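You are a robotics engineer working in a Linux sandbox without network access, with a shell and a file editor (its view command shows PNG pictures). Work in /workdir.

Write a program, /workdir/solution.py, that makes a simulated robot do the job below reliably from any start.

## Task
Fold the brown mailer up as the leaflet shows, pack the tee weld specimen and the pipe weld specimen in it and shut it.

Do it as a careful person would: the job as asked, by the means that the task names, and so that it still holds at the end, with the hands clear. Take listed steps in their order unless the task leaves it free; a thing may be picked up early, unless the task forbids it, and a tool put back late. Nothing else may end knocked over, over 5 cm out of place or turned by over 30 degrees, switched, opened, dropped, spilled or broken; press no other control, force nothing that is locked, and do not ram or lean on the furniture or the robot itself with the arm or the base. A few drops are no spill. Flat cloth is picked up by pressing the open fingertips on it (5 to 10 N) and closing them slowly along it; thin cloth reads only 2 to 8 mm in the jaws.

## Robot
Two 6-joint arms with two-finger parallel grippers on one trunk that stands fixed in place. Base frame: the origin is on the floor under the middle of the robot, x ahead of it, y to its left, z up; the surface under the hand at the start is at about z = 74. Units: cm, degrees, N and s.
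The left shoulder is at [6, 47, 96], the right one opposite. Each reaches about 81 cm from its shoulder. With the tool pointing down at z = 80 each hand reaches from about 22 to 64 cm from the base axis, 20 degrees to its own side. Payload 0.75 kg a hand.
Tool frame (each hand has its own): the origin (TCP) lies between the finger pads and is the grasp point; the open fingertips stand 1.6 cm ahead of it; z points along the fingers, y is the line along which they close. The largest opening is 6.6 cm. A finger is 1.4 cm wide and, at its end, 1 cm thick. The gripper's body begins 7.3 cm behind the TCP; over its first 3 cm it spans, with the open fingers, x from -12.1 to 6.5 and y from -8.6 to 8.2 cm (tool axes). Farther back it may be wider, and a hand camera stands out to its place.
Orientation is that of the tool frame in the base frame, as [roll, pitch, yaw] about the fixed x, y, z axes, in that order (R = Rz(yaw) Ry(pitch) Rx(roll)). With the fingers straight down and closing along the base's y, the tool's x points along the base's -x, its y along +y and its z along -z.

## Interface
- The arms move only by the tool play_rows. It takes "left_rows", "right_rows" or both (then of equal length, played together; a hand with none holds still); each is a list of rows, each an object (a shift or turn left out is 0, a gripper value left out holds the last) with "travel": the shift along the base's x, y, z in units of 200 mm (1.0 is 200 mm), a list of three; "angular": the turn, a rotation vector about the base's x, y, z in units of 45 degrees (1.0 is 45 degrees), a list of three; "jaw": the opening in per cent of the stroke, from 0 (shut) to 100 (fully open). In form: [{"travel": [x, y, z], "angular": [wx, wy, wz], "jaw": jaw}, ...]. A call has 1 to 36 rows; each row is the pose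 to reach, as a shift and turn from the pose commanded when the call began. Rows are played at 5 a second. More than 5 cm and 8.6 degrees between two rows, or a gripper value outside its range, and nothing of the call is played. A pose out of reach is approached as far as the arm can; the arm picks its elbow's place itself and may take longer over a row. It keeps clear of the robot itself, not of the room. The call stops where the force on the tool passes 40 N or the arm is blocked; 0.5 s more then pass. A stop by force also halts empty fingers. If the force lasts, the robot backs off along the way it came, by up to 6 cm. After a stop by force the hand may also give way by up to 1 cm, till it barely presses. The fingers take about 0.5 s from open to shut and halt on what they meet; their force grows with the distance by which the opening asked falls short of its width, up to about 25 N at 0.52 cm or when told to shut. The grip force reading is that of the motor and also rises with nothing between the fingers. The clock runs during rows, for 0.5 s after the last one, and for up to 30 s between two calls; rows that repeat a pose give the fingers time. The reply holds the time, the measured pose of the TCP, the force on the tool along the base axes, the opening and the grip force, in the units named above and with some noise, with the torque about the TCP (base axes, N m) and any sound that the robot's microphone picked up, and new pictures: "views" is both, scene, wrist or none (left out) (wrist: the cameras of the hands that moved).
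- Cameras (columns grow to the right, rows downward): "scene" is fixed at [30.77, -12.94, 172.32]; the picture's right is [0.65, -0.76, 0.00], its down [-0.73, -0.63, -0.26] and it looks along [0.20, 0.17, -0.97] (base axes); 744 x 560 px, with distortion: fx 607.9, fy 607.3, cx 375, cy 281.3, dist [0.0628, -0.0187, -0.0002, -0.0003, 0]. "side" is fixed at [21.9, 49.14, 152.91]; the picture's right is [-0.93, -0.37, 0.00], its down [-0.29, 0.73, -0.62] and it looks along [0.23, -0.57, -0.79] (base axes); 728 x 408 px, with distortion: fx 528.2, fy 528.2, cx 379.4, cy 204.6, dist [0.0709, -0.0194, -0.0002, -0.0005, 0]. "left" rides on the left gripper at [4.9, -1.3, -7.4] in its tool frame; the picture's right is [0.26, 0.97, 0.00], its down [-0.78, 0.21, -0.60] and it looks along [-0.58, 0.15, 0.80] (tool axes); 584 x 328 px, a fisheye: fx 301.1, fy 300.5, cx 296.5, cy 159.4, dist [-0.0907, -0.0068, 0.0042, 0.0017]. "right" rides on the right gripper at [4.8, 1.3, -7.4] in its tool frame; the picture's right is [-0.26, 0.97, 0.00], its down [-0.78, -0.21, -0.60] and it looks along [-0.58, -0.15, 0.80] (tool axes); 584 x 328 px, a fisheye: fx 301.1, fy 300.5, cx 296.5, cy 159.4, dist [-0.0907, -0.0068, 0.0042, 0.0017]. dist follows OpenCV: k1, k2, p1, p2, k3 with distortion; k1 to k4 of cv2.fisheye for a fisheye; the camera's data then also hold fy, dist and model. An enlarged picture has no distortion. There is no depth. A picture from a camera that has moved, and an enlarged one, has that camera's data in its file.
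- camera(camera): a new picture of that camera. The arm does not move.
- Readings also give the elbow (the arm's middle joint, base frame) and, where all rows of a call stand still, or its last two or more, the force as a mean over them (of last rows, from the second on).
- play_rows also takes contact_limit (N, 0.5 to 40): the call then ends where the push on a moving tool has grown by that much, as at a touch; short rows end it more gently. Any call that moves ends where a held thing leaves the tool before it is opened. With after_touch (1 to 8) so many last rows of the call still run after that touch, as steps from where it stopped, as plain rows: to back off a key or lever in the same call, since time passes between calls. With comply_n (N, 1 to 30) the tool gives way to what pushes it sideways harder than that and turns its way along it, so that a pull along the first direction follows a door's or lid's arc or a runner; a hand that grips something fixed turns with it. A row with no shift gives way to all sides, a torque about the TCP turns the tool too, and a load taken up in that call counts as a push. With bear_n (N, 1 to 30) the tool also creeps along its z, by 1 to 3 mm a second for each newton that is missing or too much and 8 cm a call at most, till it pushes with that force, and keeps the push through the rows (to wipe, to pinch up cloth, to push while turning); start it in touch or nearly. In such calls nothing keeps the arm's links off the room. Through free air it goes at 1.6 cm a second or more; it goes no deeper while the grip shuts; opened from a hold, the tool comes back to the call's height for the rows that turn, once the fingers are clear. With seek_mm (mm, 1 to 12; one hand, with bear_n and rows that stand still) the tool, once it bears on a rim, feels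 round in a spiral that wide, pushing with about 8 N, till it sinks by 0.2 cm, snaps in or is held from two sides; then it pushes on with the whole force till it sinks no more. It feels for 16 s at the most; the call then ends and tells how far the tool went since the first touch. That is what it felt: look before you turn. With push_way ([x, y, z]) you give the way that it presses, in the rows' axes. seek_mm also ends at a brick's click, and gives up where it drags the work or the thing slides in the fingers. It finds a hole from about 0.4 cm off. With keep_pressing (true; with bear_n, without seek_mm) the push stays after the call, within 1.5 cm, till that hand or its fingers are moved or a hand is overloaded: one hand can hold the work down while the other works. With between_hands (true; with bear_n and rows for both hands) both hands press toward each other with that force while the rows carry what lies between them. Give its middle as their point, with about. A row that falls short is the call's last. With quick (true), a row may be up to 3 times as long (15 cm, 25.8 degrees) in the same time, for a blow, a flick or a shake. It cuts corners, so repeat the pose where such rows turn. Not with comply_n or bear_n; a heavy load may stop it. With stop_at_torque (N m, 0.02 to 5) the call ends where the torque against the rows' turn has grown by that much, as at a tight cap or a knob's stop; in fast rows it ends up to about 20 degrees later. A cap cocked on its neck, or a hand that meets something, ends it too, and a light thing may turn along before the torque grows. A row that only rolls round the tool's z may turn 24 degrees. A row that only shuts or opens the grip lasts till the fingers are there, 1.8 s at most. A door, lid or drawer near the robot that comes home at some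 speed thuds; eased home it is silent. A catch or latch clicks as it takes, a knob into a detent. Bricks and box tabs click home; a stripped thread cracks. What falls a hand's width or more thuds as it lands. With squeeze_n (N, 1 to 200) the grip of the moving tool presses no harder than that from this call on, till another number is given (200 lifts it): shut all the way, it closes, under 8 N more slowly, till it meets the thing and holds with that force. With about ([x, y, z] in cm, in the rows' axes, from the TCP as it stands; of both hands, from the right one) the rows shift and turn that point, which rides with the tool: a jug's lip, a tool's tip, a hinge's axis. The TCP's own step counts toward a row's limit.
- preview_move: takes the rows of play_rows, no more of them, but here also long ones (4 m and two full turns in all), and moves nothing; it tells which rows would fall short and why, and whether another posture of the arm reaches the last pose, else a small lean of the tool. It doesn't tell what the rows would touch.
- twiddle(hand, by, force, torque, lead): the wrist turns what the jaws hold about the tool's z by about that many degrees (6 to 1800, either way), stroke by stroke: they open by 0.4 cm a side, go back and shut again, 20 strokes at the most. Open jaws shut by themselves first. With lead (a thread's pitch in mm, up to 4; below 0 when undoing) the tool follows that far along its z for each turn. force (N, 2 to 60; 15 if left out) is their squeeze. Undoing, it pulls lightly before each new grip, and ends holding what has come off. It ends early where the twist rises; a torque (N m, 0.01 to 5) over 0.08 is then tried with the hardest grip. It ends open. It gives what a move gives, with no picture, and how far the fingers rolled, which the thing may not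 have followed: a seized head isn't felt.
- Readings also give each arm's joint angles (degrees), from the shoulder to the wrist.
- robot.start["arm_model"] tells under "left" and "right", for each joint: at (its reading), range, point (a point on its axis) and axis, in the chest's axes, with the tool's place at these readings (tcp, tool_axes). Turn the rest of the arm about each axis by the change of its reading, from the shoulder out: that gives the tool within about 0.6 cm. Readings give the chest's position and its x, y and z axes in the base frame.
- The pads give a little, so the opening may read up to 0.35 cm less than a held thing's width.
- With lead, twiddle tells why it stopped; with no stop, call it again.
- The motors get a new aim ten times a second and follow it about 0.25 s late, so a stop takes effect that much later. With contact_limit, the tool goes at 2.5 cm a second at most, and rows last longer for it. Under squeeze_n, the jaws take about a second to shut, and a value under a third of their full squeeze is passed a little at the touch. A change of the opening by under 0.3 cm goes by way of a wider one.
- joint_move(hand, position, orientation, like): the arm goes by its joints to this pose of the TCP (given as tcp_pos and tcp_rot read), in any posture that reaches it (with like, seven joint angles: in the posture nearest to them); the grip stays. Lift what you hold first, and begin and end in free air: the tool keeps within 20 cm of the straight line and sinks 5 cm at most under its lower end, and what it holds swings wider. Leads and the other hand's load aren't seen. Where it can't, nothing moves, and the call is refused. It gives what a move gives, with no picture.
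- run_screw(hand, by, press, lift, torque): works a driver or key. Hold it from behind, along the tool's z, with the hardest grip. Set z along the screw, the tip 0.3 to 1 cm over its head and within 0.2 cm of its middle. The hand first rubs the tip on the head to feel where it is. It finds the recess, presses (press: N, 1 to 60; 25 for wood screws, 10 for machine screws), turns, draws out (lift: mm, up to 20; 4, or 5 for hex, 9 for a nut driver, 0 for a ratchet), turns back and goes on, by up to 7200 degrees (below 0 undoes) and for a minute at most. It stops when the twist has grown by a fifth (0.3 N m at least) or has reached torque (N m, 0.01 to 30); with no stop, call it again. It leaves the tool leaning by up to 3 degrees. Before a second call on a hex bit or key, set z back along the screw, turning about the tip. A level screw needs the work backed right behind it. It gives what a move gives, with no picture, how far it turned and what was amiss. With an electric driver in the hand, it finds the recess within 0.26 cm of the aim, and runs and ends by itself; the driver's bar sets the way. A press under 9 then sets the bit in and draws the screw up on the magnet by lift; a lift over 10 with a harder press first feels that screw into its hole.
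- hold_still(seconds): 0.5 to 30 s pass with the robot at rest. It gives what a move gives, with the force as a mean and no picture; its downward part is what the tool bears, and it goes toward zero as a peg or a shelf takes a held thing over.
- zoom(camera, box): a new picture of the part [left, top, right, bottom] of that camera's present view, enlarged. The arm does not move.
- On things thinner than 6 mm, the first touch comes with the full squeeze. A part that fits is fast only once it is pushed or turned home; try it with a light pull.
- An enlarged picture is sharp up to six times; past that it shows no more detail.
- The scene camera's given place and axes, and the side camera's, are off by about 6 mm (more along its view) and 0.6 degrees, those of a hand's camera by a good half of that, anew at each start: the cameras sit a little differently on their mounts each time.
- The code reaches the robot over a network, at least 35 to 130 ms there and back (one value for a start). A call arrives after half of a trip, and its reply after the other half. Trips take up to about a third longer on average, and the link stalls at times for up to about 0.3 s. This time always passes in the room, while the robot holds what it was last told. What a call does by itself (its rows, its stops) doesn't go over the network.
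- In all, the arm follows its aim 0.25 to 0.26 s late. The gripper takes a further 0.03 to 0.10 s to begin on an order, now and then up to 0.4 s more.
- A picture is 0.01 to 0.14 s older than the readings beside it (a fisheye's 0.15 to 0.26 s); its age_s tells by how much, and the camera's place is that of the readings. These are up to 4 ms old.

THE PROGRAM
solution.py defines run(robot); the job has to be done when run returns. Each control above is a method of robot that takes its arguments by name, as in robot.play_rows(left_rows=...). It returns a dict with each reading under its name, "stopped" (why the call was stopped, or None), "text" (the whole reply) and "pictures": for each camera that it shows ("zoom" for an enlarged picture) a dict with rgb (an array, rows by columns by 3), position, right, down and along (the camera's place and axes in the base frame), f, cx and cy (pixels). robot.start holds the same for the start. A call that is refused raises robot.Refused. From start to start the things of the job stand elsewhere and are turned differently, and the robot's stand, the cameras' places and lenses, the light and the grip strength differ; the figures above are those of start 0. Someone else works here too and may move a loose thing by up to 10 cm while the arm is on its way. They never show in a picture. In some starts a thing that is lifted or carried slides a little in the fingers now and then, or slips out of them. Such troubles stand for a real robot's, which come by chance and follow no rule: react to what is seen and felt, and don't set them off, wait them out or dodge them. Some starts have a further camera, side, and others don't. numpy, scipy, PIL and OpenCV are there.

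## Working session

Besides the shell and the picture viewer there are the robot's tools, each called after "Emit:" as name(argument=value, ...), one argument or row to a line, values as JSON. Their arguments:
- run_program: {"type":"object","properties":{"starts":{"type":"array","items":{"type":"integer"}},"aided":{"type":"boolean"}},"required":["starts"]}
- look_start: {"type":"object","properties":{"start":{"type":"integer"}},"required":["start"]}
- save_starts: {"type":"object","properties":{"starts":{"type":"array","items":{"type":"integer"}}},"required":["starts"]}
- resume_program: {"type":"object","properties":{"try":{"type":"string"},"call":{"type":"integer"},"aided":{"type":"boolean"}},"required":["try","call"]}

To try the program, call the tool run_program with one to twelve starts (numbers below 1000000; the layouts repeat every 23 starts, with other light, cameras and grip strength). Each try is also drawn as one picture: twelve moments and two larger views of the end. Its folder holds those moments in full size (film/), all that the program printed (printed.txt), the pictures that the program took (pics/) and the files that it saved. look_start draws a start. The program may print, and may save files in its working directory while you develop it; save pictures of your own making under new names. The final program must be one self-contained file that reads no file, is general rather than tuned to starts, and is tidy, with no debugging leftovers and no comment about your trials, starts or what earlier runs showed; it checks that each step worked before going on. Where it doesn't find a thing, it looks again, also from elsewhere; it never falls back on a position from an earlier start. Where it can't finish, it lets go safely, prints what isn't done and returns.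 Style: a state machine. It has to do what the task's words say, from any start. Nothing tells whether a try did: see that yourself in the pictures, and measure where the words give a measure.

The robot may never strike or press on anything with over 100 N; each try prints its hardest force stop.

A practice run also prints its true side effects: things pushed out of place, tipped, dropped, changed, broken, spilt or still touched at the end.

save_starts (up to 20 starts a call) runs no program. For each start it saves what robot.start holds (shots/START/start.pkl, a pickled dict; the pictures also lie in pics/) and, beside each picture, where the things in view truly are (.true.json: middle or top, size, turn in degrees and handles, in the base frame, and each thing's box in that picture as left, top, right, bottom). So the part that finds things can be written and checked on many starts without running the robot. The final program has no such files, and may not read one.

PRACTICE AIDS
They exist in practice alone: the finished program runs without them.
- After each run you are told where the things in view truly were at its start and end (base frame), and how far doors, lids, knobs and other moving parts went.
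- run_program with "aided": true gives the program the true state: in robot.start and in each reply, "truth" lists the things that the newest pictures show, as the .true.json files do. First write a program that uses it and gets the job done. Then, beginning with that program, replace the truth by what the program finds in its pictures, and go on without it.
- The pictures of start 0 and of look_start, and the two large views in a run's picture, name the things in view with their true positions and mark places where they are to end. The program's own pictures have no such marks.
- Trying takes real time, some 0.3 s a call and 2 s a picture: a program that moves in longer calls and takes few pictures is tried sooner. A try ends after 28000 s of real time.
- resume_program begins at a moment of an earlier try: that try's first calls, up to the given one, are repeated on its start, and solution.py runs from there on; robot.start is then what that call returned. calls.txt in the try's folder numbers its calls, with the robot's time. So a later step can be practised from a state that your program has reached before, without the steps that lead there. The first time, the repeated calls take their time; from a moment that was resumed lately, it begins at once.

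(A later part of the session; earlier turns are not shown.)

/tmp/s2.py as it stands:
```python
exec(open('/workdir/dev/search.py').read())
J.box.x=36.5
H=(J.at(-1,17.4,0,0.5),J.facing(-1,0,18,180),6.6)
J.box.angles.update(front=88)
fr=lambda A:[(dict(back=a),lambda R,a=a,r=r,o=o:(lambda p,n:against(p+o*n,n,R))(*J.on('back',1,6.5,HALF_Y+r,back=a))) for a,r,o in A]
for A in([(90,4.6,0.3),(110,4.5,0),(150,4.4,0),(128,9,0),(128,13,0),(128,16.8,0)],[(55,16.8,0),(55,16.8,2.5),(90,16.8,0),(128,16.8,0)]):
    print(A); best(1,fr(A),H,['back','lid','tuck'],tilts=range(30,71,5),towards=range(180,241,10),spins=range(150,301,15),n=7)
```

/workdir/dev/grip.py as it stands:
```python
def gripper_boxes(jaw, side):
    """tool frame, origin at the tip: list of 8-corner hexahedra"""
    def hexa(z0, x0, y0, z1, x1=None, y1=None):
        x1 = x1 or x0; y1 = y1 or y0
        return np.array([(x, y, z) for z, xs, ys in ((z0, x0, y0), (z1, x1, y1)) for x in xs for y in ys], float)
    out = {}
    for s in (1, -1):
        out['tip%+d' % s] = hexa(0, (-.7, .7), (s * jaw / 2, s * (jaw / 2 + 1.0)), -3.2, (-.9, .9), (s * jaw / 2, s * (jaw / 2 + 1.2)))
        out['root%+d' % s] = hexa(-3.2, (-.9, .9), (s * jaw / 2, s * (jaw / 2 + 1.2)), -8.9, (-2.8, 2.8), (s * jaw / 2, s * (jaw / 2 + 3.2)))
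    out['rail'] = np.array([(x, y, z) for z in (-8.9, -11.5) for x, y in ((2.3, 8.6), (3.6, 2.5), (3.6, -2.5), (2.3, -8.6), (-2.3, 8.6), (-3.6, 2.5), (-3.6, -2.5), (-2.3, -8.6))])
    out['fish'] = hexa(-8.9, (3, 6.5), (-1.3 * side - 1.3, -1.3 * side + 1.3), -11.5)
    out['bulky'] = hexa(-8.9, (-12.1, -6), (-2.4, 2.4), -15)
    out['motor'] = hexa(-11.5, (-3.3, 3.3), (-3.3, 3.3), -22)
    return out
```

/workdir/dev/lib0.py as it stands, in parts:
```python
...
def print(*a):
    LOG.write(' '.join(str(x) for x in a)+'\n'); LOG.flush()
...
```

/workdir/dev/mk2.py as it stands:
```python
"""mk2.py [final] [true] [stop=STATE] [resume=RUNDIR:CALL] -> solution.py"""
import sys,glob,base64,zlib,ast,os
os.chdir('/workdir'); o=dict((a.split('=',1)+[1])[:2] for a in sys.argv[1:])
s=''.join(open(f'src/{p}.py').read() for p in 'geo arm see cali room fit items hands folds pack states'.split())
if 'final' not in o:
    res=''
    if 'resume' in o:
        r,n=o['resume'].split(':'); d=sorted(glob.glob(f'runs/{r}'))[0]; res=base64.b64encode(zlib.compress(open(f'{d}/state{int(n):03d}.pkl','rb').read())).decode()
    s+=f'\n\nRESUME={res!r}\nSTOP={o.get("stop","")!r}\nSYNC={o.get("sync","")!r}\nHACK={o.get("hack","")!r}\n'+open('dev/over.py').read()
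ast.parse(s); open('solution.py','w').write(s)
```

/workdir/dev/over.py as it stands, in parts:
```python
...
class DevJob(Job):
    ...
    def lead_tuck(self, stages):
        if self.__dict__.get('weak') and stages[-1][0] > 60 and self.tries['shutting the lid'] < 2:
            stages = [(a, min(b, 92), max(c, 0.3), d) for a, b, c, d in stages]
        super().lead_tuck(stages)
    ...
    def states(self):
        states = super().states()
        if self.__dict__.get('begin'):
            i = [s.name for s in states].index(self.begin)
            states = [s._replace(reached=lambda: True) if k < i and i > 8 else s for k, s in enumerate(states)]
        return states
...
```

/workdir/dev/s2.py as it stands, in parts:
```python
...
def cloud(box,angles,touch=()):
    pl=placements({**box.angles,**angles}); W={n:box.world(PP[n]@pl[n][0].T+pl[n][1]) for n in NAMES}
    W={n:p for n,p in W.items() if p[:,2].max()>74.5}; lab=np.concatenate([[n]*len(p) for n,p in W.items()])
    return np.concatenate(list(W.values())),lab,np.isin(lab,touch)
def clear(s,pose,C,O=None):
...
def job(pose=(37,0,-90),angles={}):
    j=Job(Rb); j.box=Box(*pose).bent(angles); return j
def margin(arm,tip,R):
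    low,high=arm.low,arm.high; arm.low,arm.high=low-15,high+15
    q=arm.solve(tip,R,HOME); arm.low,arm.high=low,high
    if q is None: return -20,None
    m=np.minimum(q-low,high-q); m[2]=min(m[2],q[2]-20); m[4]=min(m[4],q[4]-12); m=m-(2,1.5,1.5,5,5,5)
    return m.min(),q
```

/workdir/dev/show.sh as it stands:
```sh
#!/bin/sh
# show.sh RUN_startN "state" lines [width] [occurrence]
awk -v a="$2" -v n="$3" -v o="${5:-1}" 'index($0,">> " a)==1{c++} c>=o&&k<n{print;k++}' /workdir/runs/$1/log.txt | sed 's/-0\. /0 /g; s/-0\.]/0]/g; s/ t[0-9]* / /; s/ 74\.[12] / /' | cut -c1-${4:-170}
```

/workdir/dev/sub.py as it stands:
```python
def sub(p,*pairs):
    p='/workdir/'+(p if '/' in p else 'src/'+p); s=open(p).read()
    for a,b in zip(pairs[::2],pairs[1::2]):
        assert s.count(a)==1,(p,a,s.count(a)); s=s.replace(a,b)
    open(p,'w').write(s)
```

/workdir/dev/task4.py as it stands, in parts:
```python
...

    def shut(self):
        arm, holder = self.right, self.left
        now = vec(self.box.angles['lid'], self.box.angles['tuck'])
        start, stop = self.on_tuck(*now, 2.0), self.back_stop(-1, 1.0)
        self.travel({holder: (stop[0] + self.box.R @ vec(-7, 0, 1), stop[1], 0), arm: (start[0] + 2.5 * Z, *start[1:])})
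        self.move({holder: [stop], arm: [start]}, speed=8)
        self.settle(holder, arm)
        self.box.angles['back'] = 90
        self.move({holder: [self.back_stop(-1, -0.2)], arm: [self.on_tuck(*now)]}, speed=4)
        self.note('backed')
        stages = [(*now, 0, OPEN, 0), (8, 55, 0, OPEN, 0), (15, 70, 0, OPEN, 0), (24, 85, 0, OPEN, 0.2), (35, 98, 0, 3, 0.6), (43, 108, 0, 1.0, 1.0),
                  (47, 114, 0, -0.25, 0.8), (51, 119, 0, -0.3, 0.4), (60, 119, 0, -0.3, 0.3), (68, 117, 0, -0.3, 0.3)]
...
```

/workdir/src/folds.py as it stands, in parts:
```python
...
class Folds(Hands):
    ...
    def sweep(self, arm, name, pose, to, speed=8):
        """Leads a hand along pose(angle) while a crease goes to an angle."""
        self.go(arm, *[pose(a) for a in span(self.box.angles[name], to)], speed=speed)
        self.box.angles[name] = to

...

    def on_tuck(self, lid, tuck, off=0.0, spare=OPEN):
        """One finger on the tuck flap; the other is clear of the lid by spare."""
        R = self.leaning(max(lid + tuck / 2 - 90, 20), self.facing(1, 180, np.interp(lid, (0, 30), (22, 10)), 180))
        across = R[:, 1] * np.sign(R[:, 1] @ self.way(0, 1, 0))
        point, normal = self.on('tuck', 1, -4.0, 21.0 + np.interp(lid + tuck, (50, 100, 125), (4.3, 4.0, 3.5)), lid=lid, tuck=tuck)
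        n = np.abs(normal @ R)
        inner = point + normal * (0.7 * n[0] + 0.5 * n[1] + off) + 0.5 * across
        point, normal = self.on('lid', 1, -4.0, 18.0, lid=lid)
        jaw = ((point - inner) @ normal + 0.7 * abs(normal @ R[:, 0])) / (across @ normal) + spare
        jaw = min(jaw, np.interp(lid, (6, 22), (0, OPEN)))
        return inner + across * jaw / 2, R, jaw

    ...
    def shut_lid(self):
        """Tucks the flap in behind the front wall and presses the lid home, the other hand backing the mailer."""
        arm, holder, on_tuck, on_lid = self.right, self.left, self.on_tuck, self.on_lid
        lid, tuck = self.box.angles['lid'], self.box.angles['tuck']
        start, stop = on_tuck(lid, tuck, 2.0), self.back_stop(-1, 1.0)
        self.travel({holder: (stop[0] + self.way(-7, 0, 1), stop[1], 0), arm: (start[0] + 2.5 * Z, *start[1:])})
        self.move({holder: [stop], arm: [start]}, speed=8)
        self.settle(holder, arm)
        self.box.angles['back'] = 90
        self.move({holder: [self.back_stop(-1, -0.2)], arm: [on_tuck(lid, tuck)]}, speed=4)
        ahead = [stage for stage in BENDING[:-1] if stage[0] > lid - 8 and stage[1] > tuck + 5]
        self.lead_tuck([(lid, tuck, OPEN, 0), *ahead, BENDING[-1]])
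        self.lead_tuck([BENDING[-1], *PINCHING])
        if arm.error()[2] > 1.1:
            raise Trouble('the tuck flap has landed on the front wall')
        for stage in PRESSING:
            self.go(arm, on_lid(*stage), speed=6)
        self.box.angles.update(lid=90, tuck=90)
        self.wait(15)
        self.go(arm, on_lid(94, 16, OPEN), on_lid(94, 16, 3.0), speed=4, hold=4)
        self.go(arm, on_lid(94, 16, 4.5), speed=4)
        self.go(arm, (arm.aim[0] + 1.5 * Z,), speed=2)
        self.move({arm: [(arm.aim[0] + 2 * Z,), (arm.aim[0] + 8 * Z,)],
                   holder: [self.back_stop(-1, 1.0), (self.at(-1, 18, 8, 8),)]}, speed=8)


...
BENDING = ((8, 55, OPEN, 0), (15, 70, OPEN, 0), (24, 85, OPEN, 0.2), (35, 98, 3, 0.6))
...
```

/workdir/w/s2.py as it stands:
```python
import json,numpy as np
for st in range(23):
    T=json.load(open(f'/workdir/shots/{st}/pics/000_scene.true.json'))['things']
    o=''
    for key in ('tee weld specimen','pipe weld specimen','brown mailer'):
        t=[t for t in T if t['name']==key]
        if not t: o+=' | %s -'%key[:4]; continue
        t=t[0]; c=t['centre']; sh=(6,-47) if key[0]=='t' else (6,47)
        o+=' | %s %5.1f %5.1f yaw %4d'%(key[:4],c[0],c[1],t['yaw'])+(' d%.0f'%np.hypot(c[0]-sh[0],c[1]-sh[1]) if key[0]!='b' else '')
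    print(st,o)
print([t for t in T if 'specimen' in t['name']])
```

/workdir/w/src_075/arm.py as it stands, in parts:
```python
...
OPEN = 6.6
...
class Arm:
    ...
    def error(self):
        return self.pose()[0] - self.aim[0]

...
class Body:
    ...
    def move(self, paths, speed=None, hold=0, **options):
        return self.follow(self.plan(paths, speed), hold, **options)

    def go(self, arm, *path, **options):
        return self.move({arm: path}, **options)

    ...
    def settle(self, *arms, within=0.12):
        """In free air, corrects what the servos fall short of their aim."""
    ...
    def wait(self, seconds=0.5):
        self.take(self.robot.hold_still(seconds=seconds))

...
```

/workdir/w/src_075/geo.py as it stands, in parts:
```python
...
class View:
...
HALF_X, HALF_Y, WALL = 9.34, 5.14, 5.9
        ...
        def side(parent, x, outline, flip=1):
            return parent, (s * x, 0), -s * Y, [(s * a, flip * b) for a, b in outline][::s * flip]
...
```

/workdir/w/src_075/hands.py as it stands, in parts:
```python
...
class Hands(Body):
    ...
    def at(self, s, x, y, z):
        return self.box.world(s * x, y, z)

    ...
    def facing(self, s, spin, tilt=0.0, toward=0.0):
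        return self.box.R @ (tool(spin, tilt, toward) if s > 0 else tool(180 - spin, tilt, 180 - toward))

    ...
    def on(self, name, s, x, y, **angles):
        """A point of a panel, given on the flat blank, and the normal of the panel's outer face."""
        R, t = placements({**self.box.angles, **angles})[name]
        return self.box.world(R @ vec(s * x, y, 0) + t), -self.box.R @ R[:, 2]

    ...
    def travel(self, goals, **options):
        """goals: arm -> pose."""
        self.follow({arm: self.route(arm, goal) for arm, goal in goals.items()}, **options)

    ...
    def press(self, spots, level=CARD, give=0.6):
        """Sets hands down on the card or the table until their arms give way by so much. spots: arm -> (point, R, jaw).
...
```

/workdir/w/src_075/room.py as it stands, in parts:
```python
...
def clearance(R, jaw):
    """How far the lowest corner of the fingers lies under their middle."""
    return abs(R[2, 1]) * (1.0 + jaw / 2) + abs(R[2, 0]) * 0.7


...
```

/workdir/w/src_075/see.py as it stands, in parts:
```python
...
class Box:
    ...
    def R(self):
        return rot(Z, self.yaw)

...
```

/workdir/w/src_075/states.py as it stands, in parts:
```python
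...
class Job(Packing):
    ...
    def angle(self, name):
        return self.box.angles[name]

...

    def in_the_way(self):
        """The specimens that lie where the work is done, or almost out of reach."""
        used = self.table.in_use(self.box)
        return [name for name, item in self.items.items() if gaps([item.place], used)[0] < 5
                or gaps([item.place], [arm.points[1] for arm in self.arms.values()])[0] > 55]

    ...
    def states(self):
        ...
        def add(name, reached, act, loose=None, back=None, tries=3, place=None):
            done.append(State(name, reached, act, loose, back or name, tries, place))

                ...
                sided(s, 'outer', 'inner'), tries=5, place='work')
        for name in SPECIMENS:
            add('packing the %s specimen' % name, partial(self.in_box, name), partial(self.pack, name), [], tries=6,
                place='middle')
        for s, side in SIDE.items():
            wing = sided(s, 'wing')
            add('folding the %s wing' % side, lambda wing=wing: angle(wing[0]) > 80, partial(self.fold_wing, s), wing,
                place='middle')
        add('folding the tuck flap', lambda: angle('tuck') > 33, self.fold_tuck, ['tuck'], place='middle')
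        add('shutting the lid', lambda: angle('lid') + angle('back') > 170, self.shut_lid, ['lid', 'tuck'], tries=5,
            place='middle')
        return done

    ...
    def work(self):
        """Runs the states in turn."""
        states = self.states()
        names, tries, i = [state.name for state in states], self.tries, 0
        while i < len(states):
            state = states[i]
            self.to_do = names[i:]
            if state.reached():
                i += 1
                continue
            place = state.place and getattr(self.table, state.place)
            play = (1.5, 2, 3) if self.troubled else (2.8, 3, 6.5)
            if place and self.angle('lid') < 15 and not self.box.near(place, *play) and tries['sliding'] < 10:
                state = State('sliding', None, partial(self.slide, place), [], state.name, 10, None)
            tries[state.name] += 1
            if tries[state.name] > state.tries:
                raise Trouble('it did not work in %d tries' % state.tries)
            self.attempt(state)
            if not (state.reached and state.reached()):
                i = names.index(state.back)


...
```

```bash
cd /workdir && for r in 075_start4 075_start139; do dev/show.sh $r "folding the right wing" 17 170 | grep -v travel; done; dev/show.sh 075_start4 "folding the left wing" 17 170 | grep -v travel;  dev/show.sh 075_start139 "folding the left wing" 17 170 | grep -v travel
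```

```text
>> folding the right wing #369 t818
  fold_wing #371 l[-3. 6.1 17.2] e[0. -0.1 0.1] g6.6 |
  fold_wing #373 l[-3.2 6.1 14.1] e[-0.2 0.1 0.1] g6.6 F19 |
  fold_wing #374 l[-3.2 5.7 13.8] e[-0.2 0.4 0.2] g0.8 F21 | lid=4
  fold_wing #375 l[-3.2 5.5 13.7] e[-0.2 0.2 0.1] g0.3 F20 | box(37.5 0.0 -90 0) lid=6
  fold_wing #377 r[12.9 7.5 11.9] e[0.1 0 -0.2] g0.0 |
  fold_wing.sweep #378 r[5.7 3.9 11.7] e[0.5 0.1 -0.2] g0.0 | box(38.1 0.5 -89 0) tee(38.2 -2.8 75.2 2 0) pipe(37.5 3.7 75.2 11 0) wingR=152
  fold_wing.sweep #380 r[10. 2.1 11.7] e[0.4 0. -0.1] g0.0 | wingR=90
  fold_wing #381 r[20.1 0.3 13.9] e[0.1 0.3 -0.1] g0.0 |
  fold_wing #382 l[-19.2 5.3 17.2] e[-0.2 0.2 0.1] g5.0 |
LOOK #387 q[0.59] (38.2 0.5 -88) wingR=91 | err
>> folding the left wing #387 t867
  fold_wing #389 r[3.3 5.6 16.9] e[0.3 -0.1 -0.2] g6.6 |
>> folding the right wing #422 t934
  fold_wing #424 l[-2.9 5.9 17.2] e[0.1 -0.2 0.1] g6.6 |
  fold_wing #427 l[-3. 5.8 14.] e[0 -0.1 -0.1] g6.6 |
  fold_wing #428 l[-3.2 5.4 13.5] e[-0.2 0.2 -0.1] g0.8 | lid=4
  fold_wing #429 l[-3.2 5.3 13.4] e[-0.2 0.1 -0.2] g0.2 | lid=6
  fold_wing #431 r[12.8 7.3 12.1] e[0. -0.2 0] g0.0 |
  fold_wing.sweep #432 r[5.4 3.7 11.8] e[0.2 -0.1 -0.1] g0.0 | wingR=171
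  fold_wing.sweep #434 r[9.6 1.9 11.8] e[-0.1 -0.1 0] g0.0 | box(38.4 0.4 -88 0) wingR=102
  fold_wing #435 r[20.1 0. 14.1] e[0.1 0. 0.1] g0.0 |
  fold_wing #436 l[-19. 5.1 17.3] e[0 0.1 0.2] g5.1 |
LOOK #441 q[0.68] (38.5 0.5 -88) wingR=103 | err
>> sliding #441 t984
  hold_wall #442 l[-2. -5.4 7.7] e[0 -0.1 0.1] g4.0 | lid=1
  hold_wall #444 l[-2. -5.4 3.2] e[0 -0.1 0.1] g0.6 |
>> folding the left wing #387 t867
  fold_wing #389 r[3.3 5.6 16.9] e[0.3 -0.1 -0.2] g6.6 |
  fold_wing #394 r[3.3 5.6 13.8] e[0.3 0 -0.3] g6.6 |
  fold_wing #395 r[3.4 5.2 13.3] e[0.4 0. -0.3] g0.8 | lid=4
  fold_wing #396 r[3.4 5.1 13.1] e[0.4 -0.1 -0.5] g0.3 |
  fold_wing #398 l[-12.6 7.8 12.2] e[-0.1 -0.2 0.1] g0.0 |
  fold_wing.sweep #399 l[-5.6 3.8 11.9] e[-0.4 0.1 0] g0.0 | box(38.0 0.2 -89 0) tee(38.2 -3.1 75.1 2 0) pipe(37.5 3.4 75.1 11 0) wingL=172
  fold_wing.sweep #401 l[-9.8 2. 12.] e[-0.1 0.1 0.2] g0.0 | wingL=102
  fold_wing #402 l[-20.1 0.3 14.4] e[-0.1 0.3 0.4] g0.0 |
  fold_wing #403 r[19.3 5.1 16.9] e[0.3 0.1 -0.2] g5.0 |
LOOK #408 q[0.57] (38.4 0.4 -89) wingL=104 | err
>> sliding #408 t920
  hold_wall #409 l[-2.2 -5.3 7.8] e[-0.2 0. 0.2] g4.0 | lid=1
  hold_wall #412 l[-2. -5.2 3.1] e[0. 0.1 0] g0.6 | wingL=91
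>> folding the left wing #452 t1011
  fold_wing #454 r[2.9 5.8 17.1] e[-0.1 -0.1 0.] g6.6 |
  fold_wing #458 r[3.2 5.8 14.1] e[0.2 0. 0.] g6.6 |
  fold_wing #459 r[3.3 5.2 13.4] e[0.3 0.1 -0.2] g0.8 | lid=4
  fold_wing #460 r[3.3 5.1 13.2] e[0.3 0. -0.4] g0.3 | lid=6
  fold_wing #462 l[-12.5 7.7 12.3] e[0. -0.3 0.2] g0.0 |
  fold_wing.sweep #463 l[-5.6 3.7 11.8] e[-0.3 0.1 -0.1] g0.0 | box(36.0 0.0 -90 0) tee(35.6 -3.3 75.1 -90 0) pipe(36.0 3.4 75.1 144 0) wingL=166
  fold_wing.sweep #465 l[-9.6 1.8 11.9] e[0. -0.1 0.1] g0.0 | wingL=99
  fold_wing #466 l[-19.9 0.1 14.3] e[0.1 0.1 0.3] g0.0 |
  fold_wing #467 r[19.1 5. 17.] e[0.1 0.1 -0.1] g5.1 |
LOOK #472 q[0.71] (36.1 0.0 -91) wingL=100 | err
>> folding the tuck flap #472 t1062
  fold_tuck #476 r[0 5.6 17.3] e[0 0.1 -0.4] g0.8 |
```

```bash
cd /workdir && sed -i "s/self.tries\['shutting the lid'\] < 2/self.tries['shutting the lid'] < 3/; s/min(b, 92), max(c, 0.3), d)/min(b, 98), max(c, 0.2), d)/" dev/over.py && python3 dev/mk2.py resume=075_start139:486 "hack=job.weak=1"
```

```text
(no output)
```

Emit:
resume_program(
  try="075_start139",
  call=486,
  aided=true,
)

```text
start 139: the program ran to its end; ended at 1335 s after 98 calls; force stops 0; side effects: none; picture: runs/080_start139/film.png
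truly, at the start (base frame, cm): brown mailer middle [26.6, -9.1, 74.1], turned -60.0 degrees; tee weld specimen middle [42.5, -25.8, 74.8], turned -11.0 degrees; brown mailer inside top [26.9, -8.9, 74.3], turned -60.0 degrees; pipe weld specimen middle [40.9, 13.0, 74.8], turned -51.0 degrees; brown mailer left lid wing middle [35.2, 8.0, 74.1], turned to 0.0 degrees (shut 90.0, open 0.0); brown mailer left back ear middle [27.8, 4.7, 74.1], turned to 0.0 degrees (shut 90.0, open 0.0); brown mailer lid middle [40.4, -1.0, 74.1], turned to -0.0 degrees (shut 90.0, open 0.0); brown mailer back wall middle [33.6, -5.0, 74.1], turned to -0.0 degrees (shut 90.0, open 0.0); brown mailer tuck flap middle [46.9, 2.9, 74.1], turned to -0.0 degrees (shut 90.0, open 0.0); brown mailer left outer wall middle [20.4, 1.6, 74.1], turned to -0.0 degrees (shut 90.0, open 0.0); brown mailer left wall top middle [18.7, 4.4, 74.1], turned to -0.0 degrees (shut 90.0, open 0.0); brown mailer right inner wall middle [36.0, -25.3, 74.1], turned to -0.0 degrees (shut 90.0, open 0.0); brown mailer right lid wing middle [45.7, -9.9, 74.1], turned to 0.0 degrees (shut 90.0, open 0.0); brown mailer left inner wall middle [17.1, 7.2, 74.1], turned to -0.0 degrees (shut 90.0, open 0.0); brown mailer right wall top middle [34.4, -22.5, 74.1], turned to -0.0 degrees (shut 90.0, open 0.0); brown mailer right back ear middle [39.1, -14.7, 74.1], turned to 0.0 degrees (shut 90.0, open 0.0)
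truly, at the end (base frame, cm): brown mailer middle [38.4, 4.0, 74.1], turned -74.0 degrees; tee weld specimen middle [37.4, 0.2, 75.1], turned -70.0 degrees; brown mailer inside top [38.8, 4.2, 74.3], turned -74.0 degrees; pipe weld specimen middle [36.5, 8.1, 75.1], turned 160.0 degrees; brown mailer left lid wing middle [35.9, 11.5, 81.2], turned to 99.4 degrees (shut 90.0, open 0.0); brown mailer left wall top middle [35.9, 12.7, 80.1], turned to 84.0 degrees (shut 90.0, open 0.0); brown mailer left outer wall middle [35.8, 13.0, 77.1], turned to 89.6 degrees (shut 90.0, open 0.0); brown mailer right lid wing middle [40.3, -3.5, 81.2], turned to 101.8 degrees (shut 90.0, open 0.0); brown mailer right wall top middle [40.9, -4.6, 80.1], turned to 83.4 degrees (shut 90.0, open 0.0); brown mailer tuck flap middle [32.9, 2.5, 85.2], turned to 45.3 degrees (shut 90.0, open 0.0); brown mailer lid middle [39.3, 4.3, 82.9], turned to 54.0 degrees (shut 90.0, open 0.0); brown mailer right outer wall middle [41.0, -4.9, 77.1], turned to 89.6 degrees (shut 90.0, open 0.0); brown mailer right inner wall middle [40.8, -4.3, 77.3], turned to 95.8 degrees (shut 90.0, open 0.0); brown mailer back wall middle [43.3, 5.4, 77.1], turned to 91.3 degrees (shut 90.0, open 0.0); brown mailer front wall middle [33.5, 2.6, 77.1], turned to 91.3 degrees (shut 90.0, open 0.0); mailer leaflet middle [68.9, -8.7, 87.3], turned -87.0 degrees
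truly, parts that move: brown mailer left lid wing turns from 90 (shut) to 0 (open) degrees: 0 at the start, 0 to 99.9 on the way, 99.4 at the end; brown mailer left back ear turns from 90 (shut) to 0 (open) degrees: 0 at the start, 0 to 0 on the way, 0 at the end; brown mailer lid turns from 90 (shut) to 0 (open) degrees: -0 at the start, -0 to 88.3 on the way, 54 at the end; brown mailer back wall turns from 90 (shut) to 0 (open) degrees: -0 at the start, -0 to 91.3 on the way, 91.3 at the end; brown mailer tuck flap turns from 90 (shut) to 0 (open) degrees: -0 at the start, -0 to 103.3 on the way, 45.3 at the end; brown mailer left outer wall turns from 90 (shut) to 0 (open) degrees: -0 at the start, -0 to 89.6 on the way, 89.6 at the end; brown mailer left wall top turns from 90 (shut) to 0 (open) degrees: -0 at the start, -0 to 84 on the way, 84 at the end; brown mailer right inner wall turns from 90 (shut) to 0 (open) degrees: -0 at the start, -0 to 95.9 on the way, 95.8 at the end
```

```bash
cd /workdir && grep -v "look.travel\|shut_lid.travel" runs/080_start139/log.txt | cut -c1-190 | sed 's/tee([^)]*)//; s/pipe([^)]*)//' | head -50
```

```text
>> shutting the lid #486 t0
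  shut_lid #488 t1107 l[-7.3 7. 4.2] e[0. -0.3 -0.1] g0.0 r[-4. 3.6 20.8] e[-0. -0. -0.1] g0.0 |
  shut_lid #492 t1112 l[-7.4 6.2 4.3] e[-0.1 0.1 0.1] g0.0 F20 r[-4. 2.5 19.3] e[0. 0.2 -0.] g0.0 F19 |
  shut_lid #493 t1116 r[-4. 0.6 13.6] e[-0.3 -0.1 0.6] g6.2 | tuck=103 lid=27
  shut_lid #494 t1121 r[-4.3 -2.8 8.5] e[-0.5 -0.1 0.9] g4.5 | lid=58 front=91
!! #495 stopped in row 2 (right hand): the held thing left the tool; the commanded pose is now the []
  shut_lid #497 t1124 r[-4.6 -3. 8.8] e[-0.6 0.1 1.4] g4.0 | box(37.2 0.4 74.1 -91 0)  tuck=96 lid=60
  shut_lid #498 t1127 r[-4.4 -3.7 8.] e[-0.4 -0.2 0.4] g4.2 | tuck=59 lid=72
  shut_lid #499 t1128 r[-4.1 -4.2 7.5] e[-0.1 0.6 0.5] g6.6 | box(37.0 0.1 74.1 -90 0) lid=74
  shut_lid #500 t1129 r[-4.1 -4.5 6.1] e[-0.1 0.4 0.5] g6.6 | tuck=55 lid=86
  shut_lid #501 t1130 r[-4.5 -4.3 5.9] e[-0.5 0.5 1.4] g6.6 | box(37.2 0.5 74.1 -91 0)  tuck=42
  shut_lid #503 t1149 r[-4.8 -3.9 6.1] e[-0.8 -0.9 0.8] g3.1 F19 | box(37.6 0.8 74.1 -90 0)   tuck=54
  shut_lid #504 t1150 r[-4.6 -4. 5.9] e[-0.6 -0.2 0.7] g4.5 | tuck=51
  shut_lid #505 t1151 r[-4.3 -4. 6.7] e[-0.3 -0.2 0.1] g4.5 | tuck=53 lid=80
  shut_lid #506 t1154 r[-4.2 -4. 14.6] e[-0.2 -0.2 -0.1] g4.5 l[-18.3 8. 7.3] e[-0.3 -0. -0.7] g0.0 | lid=53
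LOOK #511 q[0.61] (37.7 0.8 -90) lid=52 tuck=58 | err bearR+90 bearL+90
!! not reached: shutting the lid
>> shutting the lid #511 t1158
  shut_lid #513 t1165 l[-7.5 6.8 3.7] e[-0.2 -0.3 -0.7] g0.0 r[-4.1 -4.4 13.5] e[-0.1 -0.3 -0.1] g6.6 |
  shut_lid #517 t1170 l[-7.5 6.2 4.2] e[-0.2 0.1 -0.1] g0.0 F18 r[-3.9 -2.7 12.5] e[0.1 0.1 0.1] g6.6 |
  shut_lid #518 t1172 r[-4. 0.2 13.2] e[-0.3 -0.4 0.1] g6.2 (l F[5. 14. -8.] e[-0.2 0.1 -0.]) |
  shut_lid #519 t1178 r[-4. -2.4 8.] e[-0.1 -0.1 0.6] g3.1 | box(38.5 0.8 74.1 -87 0)   tuck=46 lid=88 back=89
  shut_lid #520 t1180 r[-4.1 -3.1 7.8] e[-0.1 0.1 0.3] g3.9 | tuck=48 lid=82 back=91
  shut_lid #521 t1182 r[-4.1 -3.3 7.8] e[-0.1 0.2 0.1] g4.1 | tuck=52 lid=75
  shut_lid #522 t1183 r[-3.9 -4.2 7.3] e[0.1 0.6 0.3] g6.6 F18 | box(38.0 0.7 74.1 -85 0)  
  shut_lid #523 t1184 r[-3.9 -4.4 6.1] e[0.1 0.5 0.4] g6.6 | lid=86
  shut_lid #524 t1185 r[-4.3 -4.2 5.9] e[-0.3 0.6 1.4] g6.6 | box(38.2 1.1 74.1 -85 0)   tuck=44
  shut_lid #526 t1204 r[-4.7 -3.8 6.1] e[-0.7 -0.7 0.8] g3.1 | box(38.6 1.5 74.1 -86 0)   tuck=54
  shut_lid #527 t1205 r[-4.4 -3.8 5.8] e[-0.4 0. 0.7] g4.5 | tuck=51
  shut_lid #528 t1206 r[-4.1 -3.9 6.6] e[-0.1 -0.1 0.] g4.5 | lid=80
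  shut_lid #529 t1209 r[-4.1 -3.7 14.5] e[-0.1 0.1 -0.1] g4.5 l[-18. 8.1 7.9] e[-0. 0.1 -0.1] g0.0 | lid=54
LOOK #534 q[0.61] (38.7 1.4 -86) lid=52 tuck=56 | err bearR+90 bearL+90
!! not reached: shutting the lid
>> shutting the lid #534 t1213
  shut_lid #536 t1220 l[-7.5 6.7 3.6] e[-0.2 -0.3 -0.7] g0.0 r[-4. -4.2 13.7] e[0. -0. 0.] g6.6 |
  shut_lid #541 t1226 l[-7.5 6.2 4.1] e[-0.2 0.1 -0.2] g0.0 r[-4.2 -2.8 12.6] e[-0.2 0. 0.1] g6.6 |
  shut_lid #542 t1228 r[-4. 0.5 13.2] e[-0.3 -0.2 0.1] g6.2 |
  shut_lid #543 t1234 r[-4.2 -2.2 8.1] e[-0.4 0. 0.7] g3.2 | box(39.1 1.6 74.1 -85 0)   tuck=41 lid=88 back=88
  shut_lid #544 t1236 r[-4.3 -3.2 8.] e[-0.3 -0. 0.5] g4.0 | tuck=50 lid=80 back=91
  shut_lid #545 t1239 r[-4.2 -3.5 8.] e[-0.2 0. 0.3] g4.2 | tuck=54 lid=73
  shut_lid #546 t1240 r[-3.9 -4.3 7.3] e[0.1 0.6 0.3] g6.6 F18 | box(38.8 1.5 74.1 -84 0)   lid=76
  shut_lid #547 t1241 r[-3.9 -4.4 6.1] e[0.1 0.5 0.4] g6.6 | lid=86
  shut_lid #548 t1242 r[-4.4 -4.2 5.9] e[-0.4 0.6 1.4] g6.5 | box(39.0 2.0 74.1 -84 0)   tuck=45
  shut_lid #550 t1261 r[-4.9 -3.7 6.1] e[-0.9 -0.7 0.8] g3.0 | box(39.4 2.4 74.1 -84 0)   tuck=56
  shut_lid #551 t1262 r[-4.5 -3.7 5.8] e[-0.5 0. 0.7] g4.5 | tuck=53
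  shut_lid #552 t1264 r[-4.3 -3.9 6.8] e[-0.3 -0.1 0.2] g4.5 |  lid=80
  shut_lid #553 t1266 r[-4.2 -3.7 14.7] e[-0.2 0. 0.1] g4.5 l[-18.1 8. 8.] e[-0.1 -0. -0.] g0.0 | lid=54
LOOK #558 q[0.62] (39.5 2.3 -83) lid=52 tuck=57 | err bearR+90 bearL+90
!! not reached: shutting the lid
>> shutting the lid #558 t1270
```

```bash
cd /workdir && sed -n 1,58p src/geo.py; cat src/room.py; cat dev/s2.py | head -40
```

```text
"""Folds the brown mailer, packs the two weld specimens in it and shuts it."""
import copy
import re
from collections import Counter, namedtuple
from contextlib import suppress
from functools import partial

import cv2
import numpy as np
from scipy.optimize import least_squares
from scipy.spatial import cKDTree
from scipy.spatial.transform import Rotation

HANDS = ('left', 'right')
TABLE = 74.0
EYE = np.eye(3)
X, Y, Z = EYE


# ---------------------------------------------------------------- geometry

def vec(*a):
    return np.array(a, float)


def unit(v):
    v = np.asarray(v, float)
    return v / np.linalg.norm(v)


def rot(axis, degrees):
    """Rotation about a unit axis."""
    x, y, z = axis
    K = np.array([[0, -z, y], [z, 0, -x], [-y, x, 0]])
    a = np.radians(degrees)
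    return EYE + np.sin(a) * K + (1 - np.cos(a)) * (K @ K)


def rot_of(v):
    return Rotation.from_rotvec(v).as_matrix()


def rotvec(R):
    return Rotation.from_matrix(R).as_rotvec()


def from_euler(angles):
    return Rotation.from_euler('xyz', angles, degrees=True).as_matrix()


def sind(a):
    return np.sin(np.radians(a))


def cosd(a):
    return np.cos(np.radians(a))




# ---------------------------------------------------------------- room to move in

def gripper_blocks(jaw):
    """The gripper as blocks in its own axes, from the tip: their middles and half sizes."""
    half = jaw / 2
    bounds = np.array([(-0.9, 0.9, half + 1.2, -3.2, 0), (-1.8, 1.8, half + 2.2, -6, -3.2), (-2.8, 2.8, half + 3.2, -8.9, -6),
                       (-2.8, 2.8, 8.6, -11.5, -8.9), (-3.6, 6.5, 2.6, -11.5, -8.9), (-12.1, 0, 2.4, -15, -8.9),
                       (-3.5, 3.5, 3.5, -24, -11.5)])
    low, high = np.c_[bounds[:, 0], -bounds[:, 2], bounds[:, 3]], bounds[:, [1, 2, 4]]
    return (low + high) / 2, (high - low) / 2


LATTICE = np.array([(x, y, z) for x in (-1, 0, 1) for y in np.linspace(-1, 1, 5) for z in (-1, 0, 1)])


def gripper_points(tip, R, jaw):
    middles, halves = gripper_blocks(jaw)
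    return tip + (middles[:, None] + halves[:, None] * LATTICE).reshape(-1, 3) @ R.T


def room_around(tip, R, jaw, points):
    """The gripper's distance from the points, from the robot's trunk and, but for its fingers, from the table."""
    middles, halves = gripper_blocks(jaw)
    own = gripper_points(tip, R, jaw)
    room = min(own[2 * len(LATTICE):, 2].min() - TABLE, np.maximum(own[:, 0] - 16, own[:, 2] - 83).min() - 1.5)
    local = (points - tip) @ R
    local = local[np.abs(local - (0, 0, -10)).max(1) < 20]
    return min(room, (np.abs(local[:, None] - middles) - halves).max(2).min(initial=9))


def face_points(outline, spacing=1.5):
    grid = np.mgrid[-21:22:spacing, -12:27:spacing, 0:1].reshape(3, -1).T
    return np.r_[grid[within(outline, grid)], edge_points(outline, 1.0)[0]]


FACES = {name: face_points(panel[3]) for name, panel in PANELS.items()}


def card_points(box):
    places = placements(box.angles)
    return box.world(np.concatenate([FACES[name] @ R.T + t for name, (R, t) in places.items()]))


def clearance(R, jaw):
    """How far the lowest corner of the fingers lies under their middle."""
    return abs(R[2, 1]) * (1.0 + jaw / 2) + abs(R[2, 0]) * 0.7


def against(point, normal, R):
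    """The pose in which the shut fingers' end touches a face at a point."""
    n = np.abs(normal @ R)
    return point + normal * (0.7 * n[0] + n[1] + CARD / 2), R, 0.0
"""helpers for offline clearance search on the src/ parts"""
exec(open('/workdir/dev/reach.py').read().split("if __name__")[0])
exec(open('/workdir/dev/grip.py').read())
from scipy.spatial import ConvexHull
from functools import lru_cache
@lru_cache(None)
def hulls(jaw,side):
    o={}
    for n,B in gripper_boxes(jaw,side).items():
        H=ConvexHull(B); pts=np.concatenate([B]+[B[i]+(B[j]-B[i])*np.linspace(0,1,4)[1:-1,None] for i in range(len(B)) for j in range(i)])
        o[n]=(np.unique(H.equations.round(4),axis=0),pts,B)
    return o
PP={}
for n in NAMES:
    g=np.stack(np.meshgrid(np.arange(-22,22,1.),np.arange(-12,27,1.),[0]),-1).reshape(-1,3); PP[n]=np.r_[g[within(PANELS[n][3],g)],edge_points(PANELS[n][3],.6)[0]]
def cloud(box,angles,touch=()):
    pl=placements({**box.angles,**angles}); W={n:box.world(PP[n]@pl[n][0].T+pl[n][1]) for n in NAMES}
    W={n:p for n,p in W.items() if p[:,2].max()>74.5}; lab=np.concatenate([[n]*len(p) for n,p in W.items()])
    return np.concatenate(list(W.values())),lab,np.isin(lab,touch)
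def clear(s,pose,C,O=None):
    tip,R,jaw=pose; P,lab,touch=C; L=((P-tip)@R); best=(9,'')
    if O is not None: LO=(O-tip)@R
    for part,(E,pts,B) in hulls(round(jaw,1),-s).items():
        w=tip+B@R.T; d=(L@E[:,:3].T+E[:,3]).max(1); t=part[:3]
        d=d+np.where(touch,{'tip':3,'roo':1.0}.get(t,0),{'tip':.4}.get(t,0)); i=d.argmin()
        best=min(best,(d[i],t+'/'+lab[i]),(np.maximum(w[:,0]-16,w[:,2]-83).min()-2,t+'/trunk'))
        if t!='tip': best=min(best,(w[:,2].min()-74+(t=='roo'),t+'/table'))
        if O is not None: best=min(best,((LO@E[:,:3].T+E[:,3]).max(1).min()-1.5,t+'/other'))
    return best
def others(s,pose):
    return None if pose is None else np.concatenate([pose[0]+p@pose[1].T for _,p,_ in hulls(round(pose[2],1),s).values()])
def job(pose=(37,0,-90),angles={}):
    j=Job(Rb); j.box=Box(*pose).bent(angles); return j
def margin(arm,tip,R):
    low,high=arm.low,arm.high; arm.low,arm.high=low-15,high+15
    q=arm.solve(tip,R,HOME); arm.low,arm.high=low,high
    if q is None: return -20,None
    m=np.minimum(q-low,high-q); m[2]=min(m[2],q[2]-20); m[4]=min(m[4],q[4]-12); m=m-(2,1.5,1.5,5,5,5)
    return m.min(),q
```

```bash
cd /workdir && grep -n "def tool" -A8 src/*.py | cut -c1-160; cat > w/t1.py <<'E'
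exec(open('/workdir/dev/s2.py').read())
import itertools
A=dict(front=90,back=91,outerR=90,outerL=90,topR=84,topL=84,innerR=96,innerL=96,fearR=90,fearL=90,bearR=90,bearL=90,wingR=95,wingL=95,tuck=55)
res=[]
for spin,tilt,tow in itertools.product((120,150,180,210,250),(55,65,75),(165,180,195)):
    worst=(9,''); mm=99
    for pos in ((36,0,-90),(38.5,1,-84)):
        j=job(pos,A); R=j.facing(1,spin,tilt,tow)
        for lid in (53,30,0,-40):
            p=j.on('tuck',1,7.9,24.4,lid=lid,tuck=85)[0]+1.6*R[:,2]
            C=cloud(j.box,dict(lid=lid),touch=('tuck','wingR'))
            worst=min(worst,clear(1,(p,R,0.0),C)); mm=min(mm,margin(j.right,p,R)[0],margin(j.right,p-6*R[:,2],R)[0])
    res.append((round(min(worst[0],mm/4),1),spin,tilt,tow,worst[1],round(mm)))
print(*sorted(res,reverse=True)[:8],sep='\n')
res=[]
for spin,tilt,tow in itertools.product((0,90,150,180,210,270),(25,35,45),(165,180,195)):
    worst=(9,''); mm=99
    for pos in ((36,0,-90),(38.5,1,-84)):
        j=job(pos,A); R=j.facing(-1,spin,tilt,tow)
        for lid in (53,30,0):
            p=j.at(-1,9.4,-3.3,6.1+clearance(R,0))
            C=cloud(j.box,dict(lid=lid),touch=('topL','outerL','innerL','front','fearL'))
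            worst=min(worst,clear(-1,(p,R,0.0),C)); mm=min(mm,margin(j.left,p,R)[0])
    res.append((round(min(worst[0],mm/4),1),spin,tilt,tow,worst[1],round(mm)))
print(*sorted(res,reverse=True)[:8],sep='\n')
E
OMP_NUM_THREADS=1 python3 w/t1.py
```

```text
src/cali.py:6:def tool(spin, tilt=0.0, toward=0.0):
src/cali.py-7-    """Tool axes: the gripper's overhang points to the azimuth spin, the fingers lean by tilt toward an azimuth."""
src/cali.py-8-    return rot(vec(sind(toward), -cosd(toward), 0), tilt) @ rot(Z, spin) @ DOWN
src/cali.py-9-
src/cali.py-10-
src/cali.py-11-class Shot:
src/cali.py-12-    """A hand camera's picture together with the arm's readings."""
src/cali.py-13-
src/cali.py-14-    def __init__(self, arm, picture):
(np.float64(1.8), 150, 75, 180, 'roo/lid', 24)
(np.float64(1.8), 120, 75, 195, 'roo/lid', 15)
(np.float64(1.8), 120, 75, 180, 'tip/front', 24)
(np.float64(1.8), 120, 75, 165, 'tip/lid', 22)
(np.float64(1.7), 150, 75, 165, 'rai/trunk', 10)
(np.float64(1.7), 150, 65, 180, 'roo/lid', 27)
(np.float64(1.7), 150, 55, 165, 'tip/lid', 11)
(np.float64(1.7), 120, 65, 180, 'tip/front', 27)
(np.float64(1.2), 270, 45, 180, 'tip/wingL', 13)
(np.float64(1.2), 210, 45, 180, 'tip/wingL', 12)
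(np.float64(1.2), 180, 45, 180, 'tip/wingL', 13)
(np.float64(1.2), 180, 35, 180, 'tip/wingL', 8)
(np.float64(1.2), 180, 25, 180, 'tip/wingL', 12)
(np.float64(1.2), 180, 25, 165, 'tip/wingL', 5)
(np.float64(1.2), 90, 45, 180, 'tip/wingL', 13)
(np.float64(1.2), 0, 45, 180, 'tip/wingL', 13)
```

```bash
cd /workdir && python3 - <<'E'
exec(open('dev/sub.py').read())
sub('folds.py', '''    def on_tuck(self, lid, tuck, off=0.0, spare=OPEN):
''', '''    def open_lid(self, most=-45):
        """Bends a half shut lid back with the fingers between tuck flap and wing; the other hand presses on the left side."""
        arm, holder, R, hold = self.right, self.left, self.facing(1, 150, 65, 180), self.facing(-1, 180, 25, 180)

        def pose(lid, out=0.0):
            point = self.on('tuck', 1, 7.9, 24.5, lid=lid, tuck=self.box.angles['tuck'] / 2 + 58)[0]
            return point + (1.8 - out) * R[:, 2], R, 0.0

        self.travel({holder: (self.at(-1, 11, -3.3, 11), hold, 0), arm: pose(self.box.angles['lid'], 6)})
        self.press({holder: (self.at(-1, 9.4, -3.3, 0), hold, 0)}, level=WALL, give=0.4)
        self.settle(arm)
        self.go(arm, pose(self.box.angles['lid']), speed=6)
        self.sweep(arm, 'lid', pose, most)
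        self.wait(7)
        self.sweep(arm, 'lid', pose, 3)
        self.move({arm: [pose(3, 6)], holder: [(self.at(-1, 11, -3.3, 11),)]}, speed=8)

    def on_tuck(self, lid, tuck, off=0.0, spare=OPEN):
''', '''        ahead = [stage for stage in BENDING[:-1] if stage[0] > lid - 8 and stage[1] > tuck + 5]
        self.lead_tuck([(lid, tuck, OPEN, 0), *ahead, BENDING[-1]])
''', '''        self.lead_tuck([(lid, tuck, OPEN, 0)] + [stage for stage in BENDING if stage[1] > tuck + 5])
''', "arm.error()[2] > 1.1:", "arm.error()[2] > 0.85:")
sub('states.py', '''        add('folding the tuck flap', ''', '''        add('opening the lid', lambda: angle('lid') < 18 or self.shut(), self.open_lid, ['lid', 'tuck'], tries=5)
        add('folding the tuck flap', ''', '''lambda: angle('lid') + angle('back') > 170, self.shut_lid, ['lid', 'tuck'], tries=5,
            place='middle')''', '''self.shut, self.shut_lid, ['lid', 'tuck'], 'opening the lid', 4, 'middle')''',
'''    def in_the_way(self):''', '''    def shut(self):
        return self.angle('lid') + self.angle('back') > 170

    def in_the_way(self):''', "self.angle('lid') < 15 and", "self.angle('lid') < 18 and")
sub('dev/over.py', "s._replace(reached=lambda: True) if k < i and i > 8 else s", "s._replace(reached=lambda: True) if k < min(i, len(states) - 3) and i > 8 else s")
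E
python3 dev/mk2.py resume=075_start139:486 "hack=job.weak=1"
```

```text
(no output)
```

Emit:
resume_program(
  try="075_start139",
  call=486,
  aided=true,
)

```text
start 139: the program ran to its end; ended at 1377 s after 130 calls; force stops 0; side effects: none; picture: runs/081_start139/film.png
truly, at the start (base frame, cm): brown mailer middle [26.6, -9.1, 74.1], turned -60.0 degrees; tee weld specimen middle [42.5, -25.8, 74.8], turned -11.0 degrees; brown mailer inside top [26.9, -8.9, 74.3], turned -60.0 degrees; pipe weld specimen middle [40.9, 13.0, 74.8], turned -51.0 degrees; brown mailer left lid wing middle [35.2, 8.0, 74.1], turned to 0.0 degrees (shut 90.0, open 0.0); brown mailer left back ear middle [27.8, 4.7, 74.1], turned to 0.0 degrees (shut 90.0, open 0.0); brown mailer lid middle [40.4, -1.0, 74.1], turned to -0.0 degrees (shut 90.0, open 0.0); brown mailer back wall middle [33.6, -5.0, 74.1], turned to -0.0 degrees (shut 90.0, open 0.0); brown mailer tuck flap middle [46.9, 2.9, 74.1], turned to -0.0 degrees (shut 90.0, open 0.0); brown mailer left outer wall middle [20.4, 1.6, 74.1], turned to -0.0 degrees (shut 90.0, open 0.0); brown mailer left wall top middle [18.7, 4.4, 74.1], turned to -0.0 degrees (shut 90.0, open 0.0); brown mailer right inner wall middle [36.0, -25.3, 74.1], turned to -0.0 degrees (shut 90.0, open 0.0); brown mailer right lid wing middle [45.7, -9.9, 74.1], turned to 0.0 degrees (shut 90.0, open 0.0); brown mailer left inner wall middle [17.1, 7.2, 74.1], turned to -0.0 degrees (shut 90.0, open 0.0); brown mailer right wall top middle [34.4, -22.5, 74.1], turned to -0.0 degrees (shut 90.0, open 0.0); brown mailer right back ear middle [39.1, -14.7, 74.1], turned to 0.0 degrees (shut 90.0, open 0.0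)
truly, at the end (base frame, cm): brown mailer middle [35.8, 0.2, 74.1], turned -89.0 degrees; tee weld specimen middle [34.3, -3.1, 75.1], turned -89.0 degrees; brown mailer inside top [36.2, 0.2, 74.3], turned -89.0 degrees; pipe weld specimen middle [35.2, 4.2, 75.1], turned 144.0 degrees; brown mailer right lid wing middle [40.8, -7.7, 85.4], turned to 97.5 degrees (shut 90.0, open 0.0); brown mailer left lid wing middle [40.5, 8.2, 85.4], turned to 96.0 degrees (shut 90.0, open 0.0); brown mailer right wall top middle [36.0, -8.9, 80.1], turned to 83.2 degrees (shut 90.0, open 0.0); brown mailer left wall top middle [35.6, 9.2, 80.1], turned to 84.0 degrees (shut 90.0, open 0.0); brown mailer right front ear middle [32.9, -8.9, 77.1], turned to 89.4 degrees (shut 90.0, open 0.0); brown mailer tuck flap middle [44.5, 0.3, 92.3], turned to -1.6 degrees (shut 90.0, open 0.0); brown mailer right outer wall middle [36.0, -9.2, 77.1], turned to 89.5 degrees (shut 90.0, open 0.0); brown mailer left front ear middle [32.5, 9.1, 77.1], turned to 89.4 degrees (shut 90.0, open 0.0); brown mailer left outer wall middle [35.6, 9.5, 77.1], turned to 89.5 degrees (shut 90.0, open 0.0); brown mailer right inner wall middle [36.0, -8.5, 77.3], turned to 96.0 degrees (shut 90.0, open 0.0); brown mailer left inner wall middle [35.6, 8.8, 77.3], turned to 95.3 degrees (shut 90.0, open 0.0); brown mailer right back ear middle [39.2, -8.8, 77.2], turned to 89.4 degrees (shut 90.0, open 0.0)
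truly, parts that move: brown mailer left lid wing turns from 90 (shut) to 0 (open) degrees: 0 at the start, 0 to 99.9 on the way, 96 at the end; brown mailer left back ear turns from 90 (shut) to 0 (open) degrees: 0 at the start, 0 to 89.4 on the way, 89.4 at the end; brown mailer lid turns from 90 (shut) to 0 (open) degrees: -0 at the start, -24.6 to 90.7 on the way, -5.7 at the end; brown mailer back wall turns from 90 (shut) to 0 (open) degrees: -0 at the start, -0 to 91.3 on the way, 83.1 at the end; brown mailer tuck flap turns from 90 (shut) to 0 (open) degrees: -0 at the start, -23 to 103.3 on the way, -1.6 at the end; brown mailer left outer wall turns from 90 (shut) to 0 (open) degrees: -0 at the start, -0 to 90.4 on the way, 89.5 at the end; brown mailer left wall top turns from 90 (shut) to 0 (open) degrees: -0 at the start, -0 to 84 on the way, 84 at the end; brown mailer right inner wall turns from 90 (shut) to 0 (open) degrees: -0 at the start, -0 to 96 on the way, 96 at the end
```

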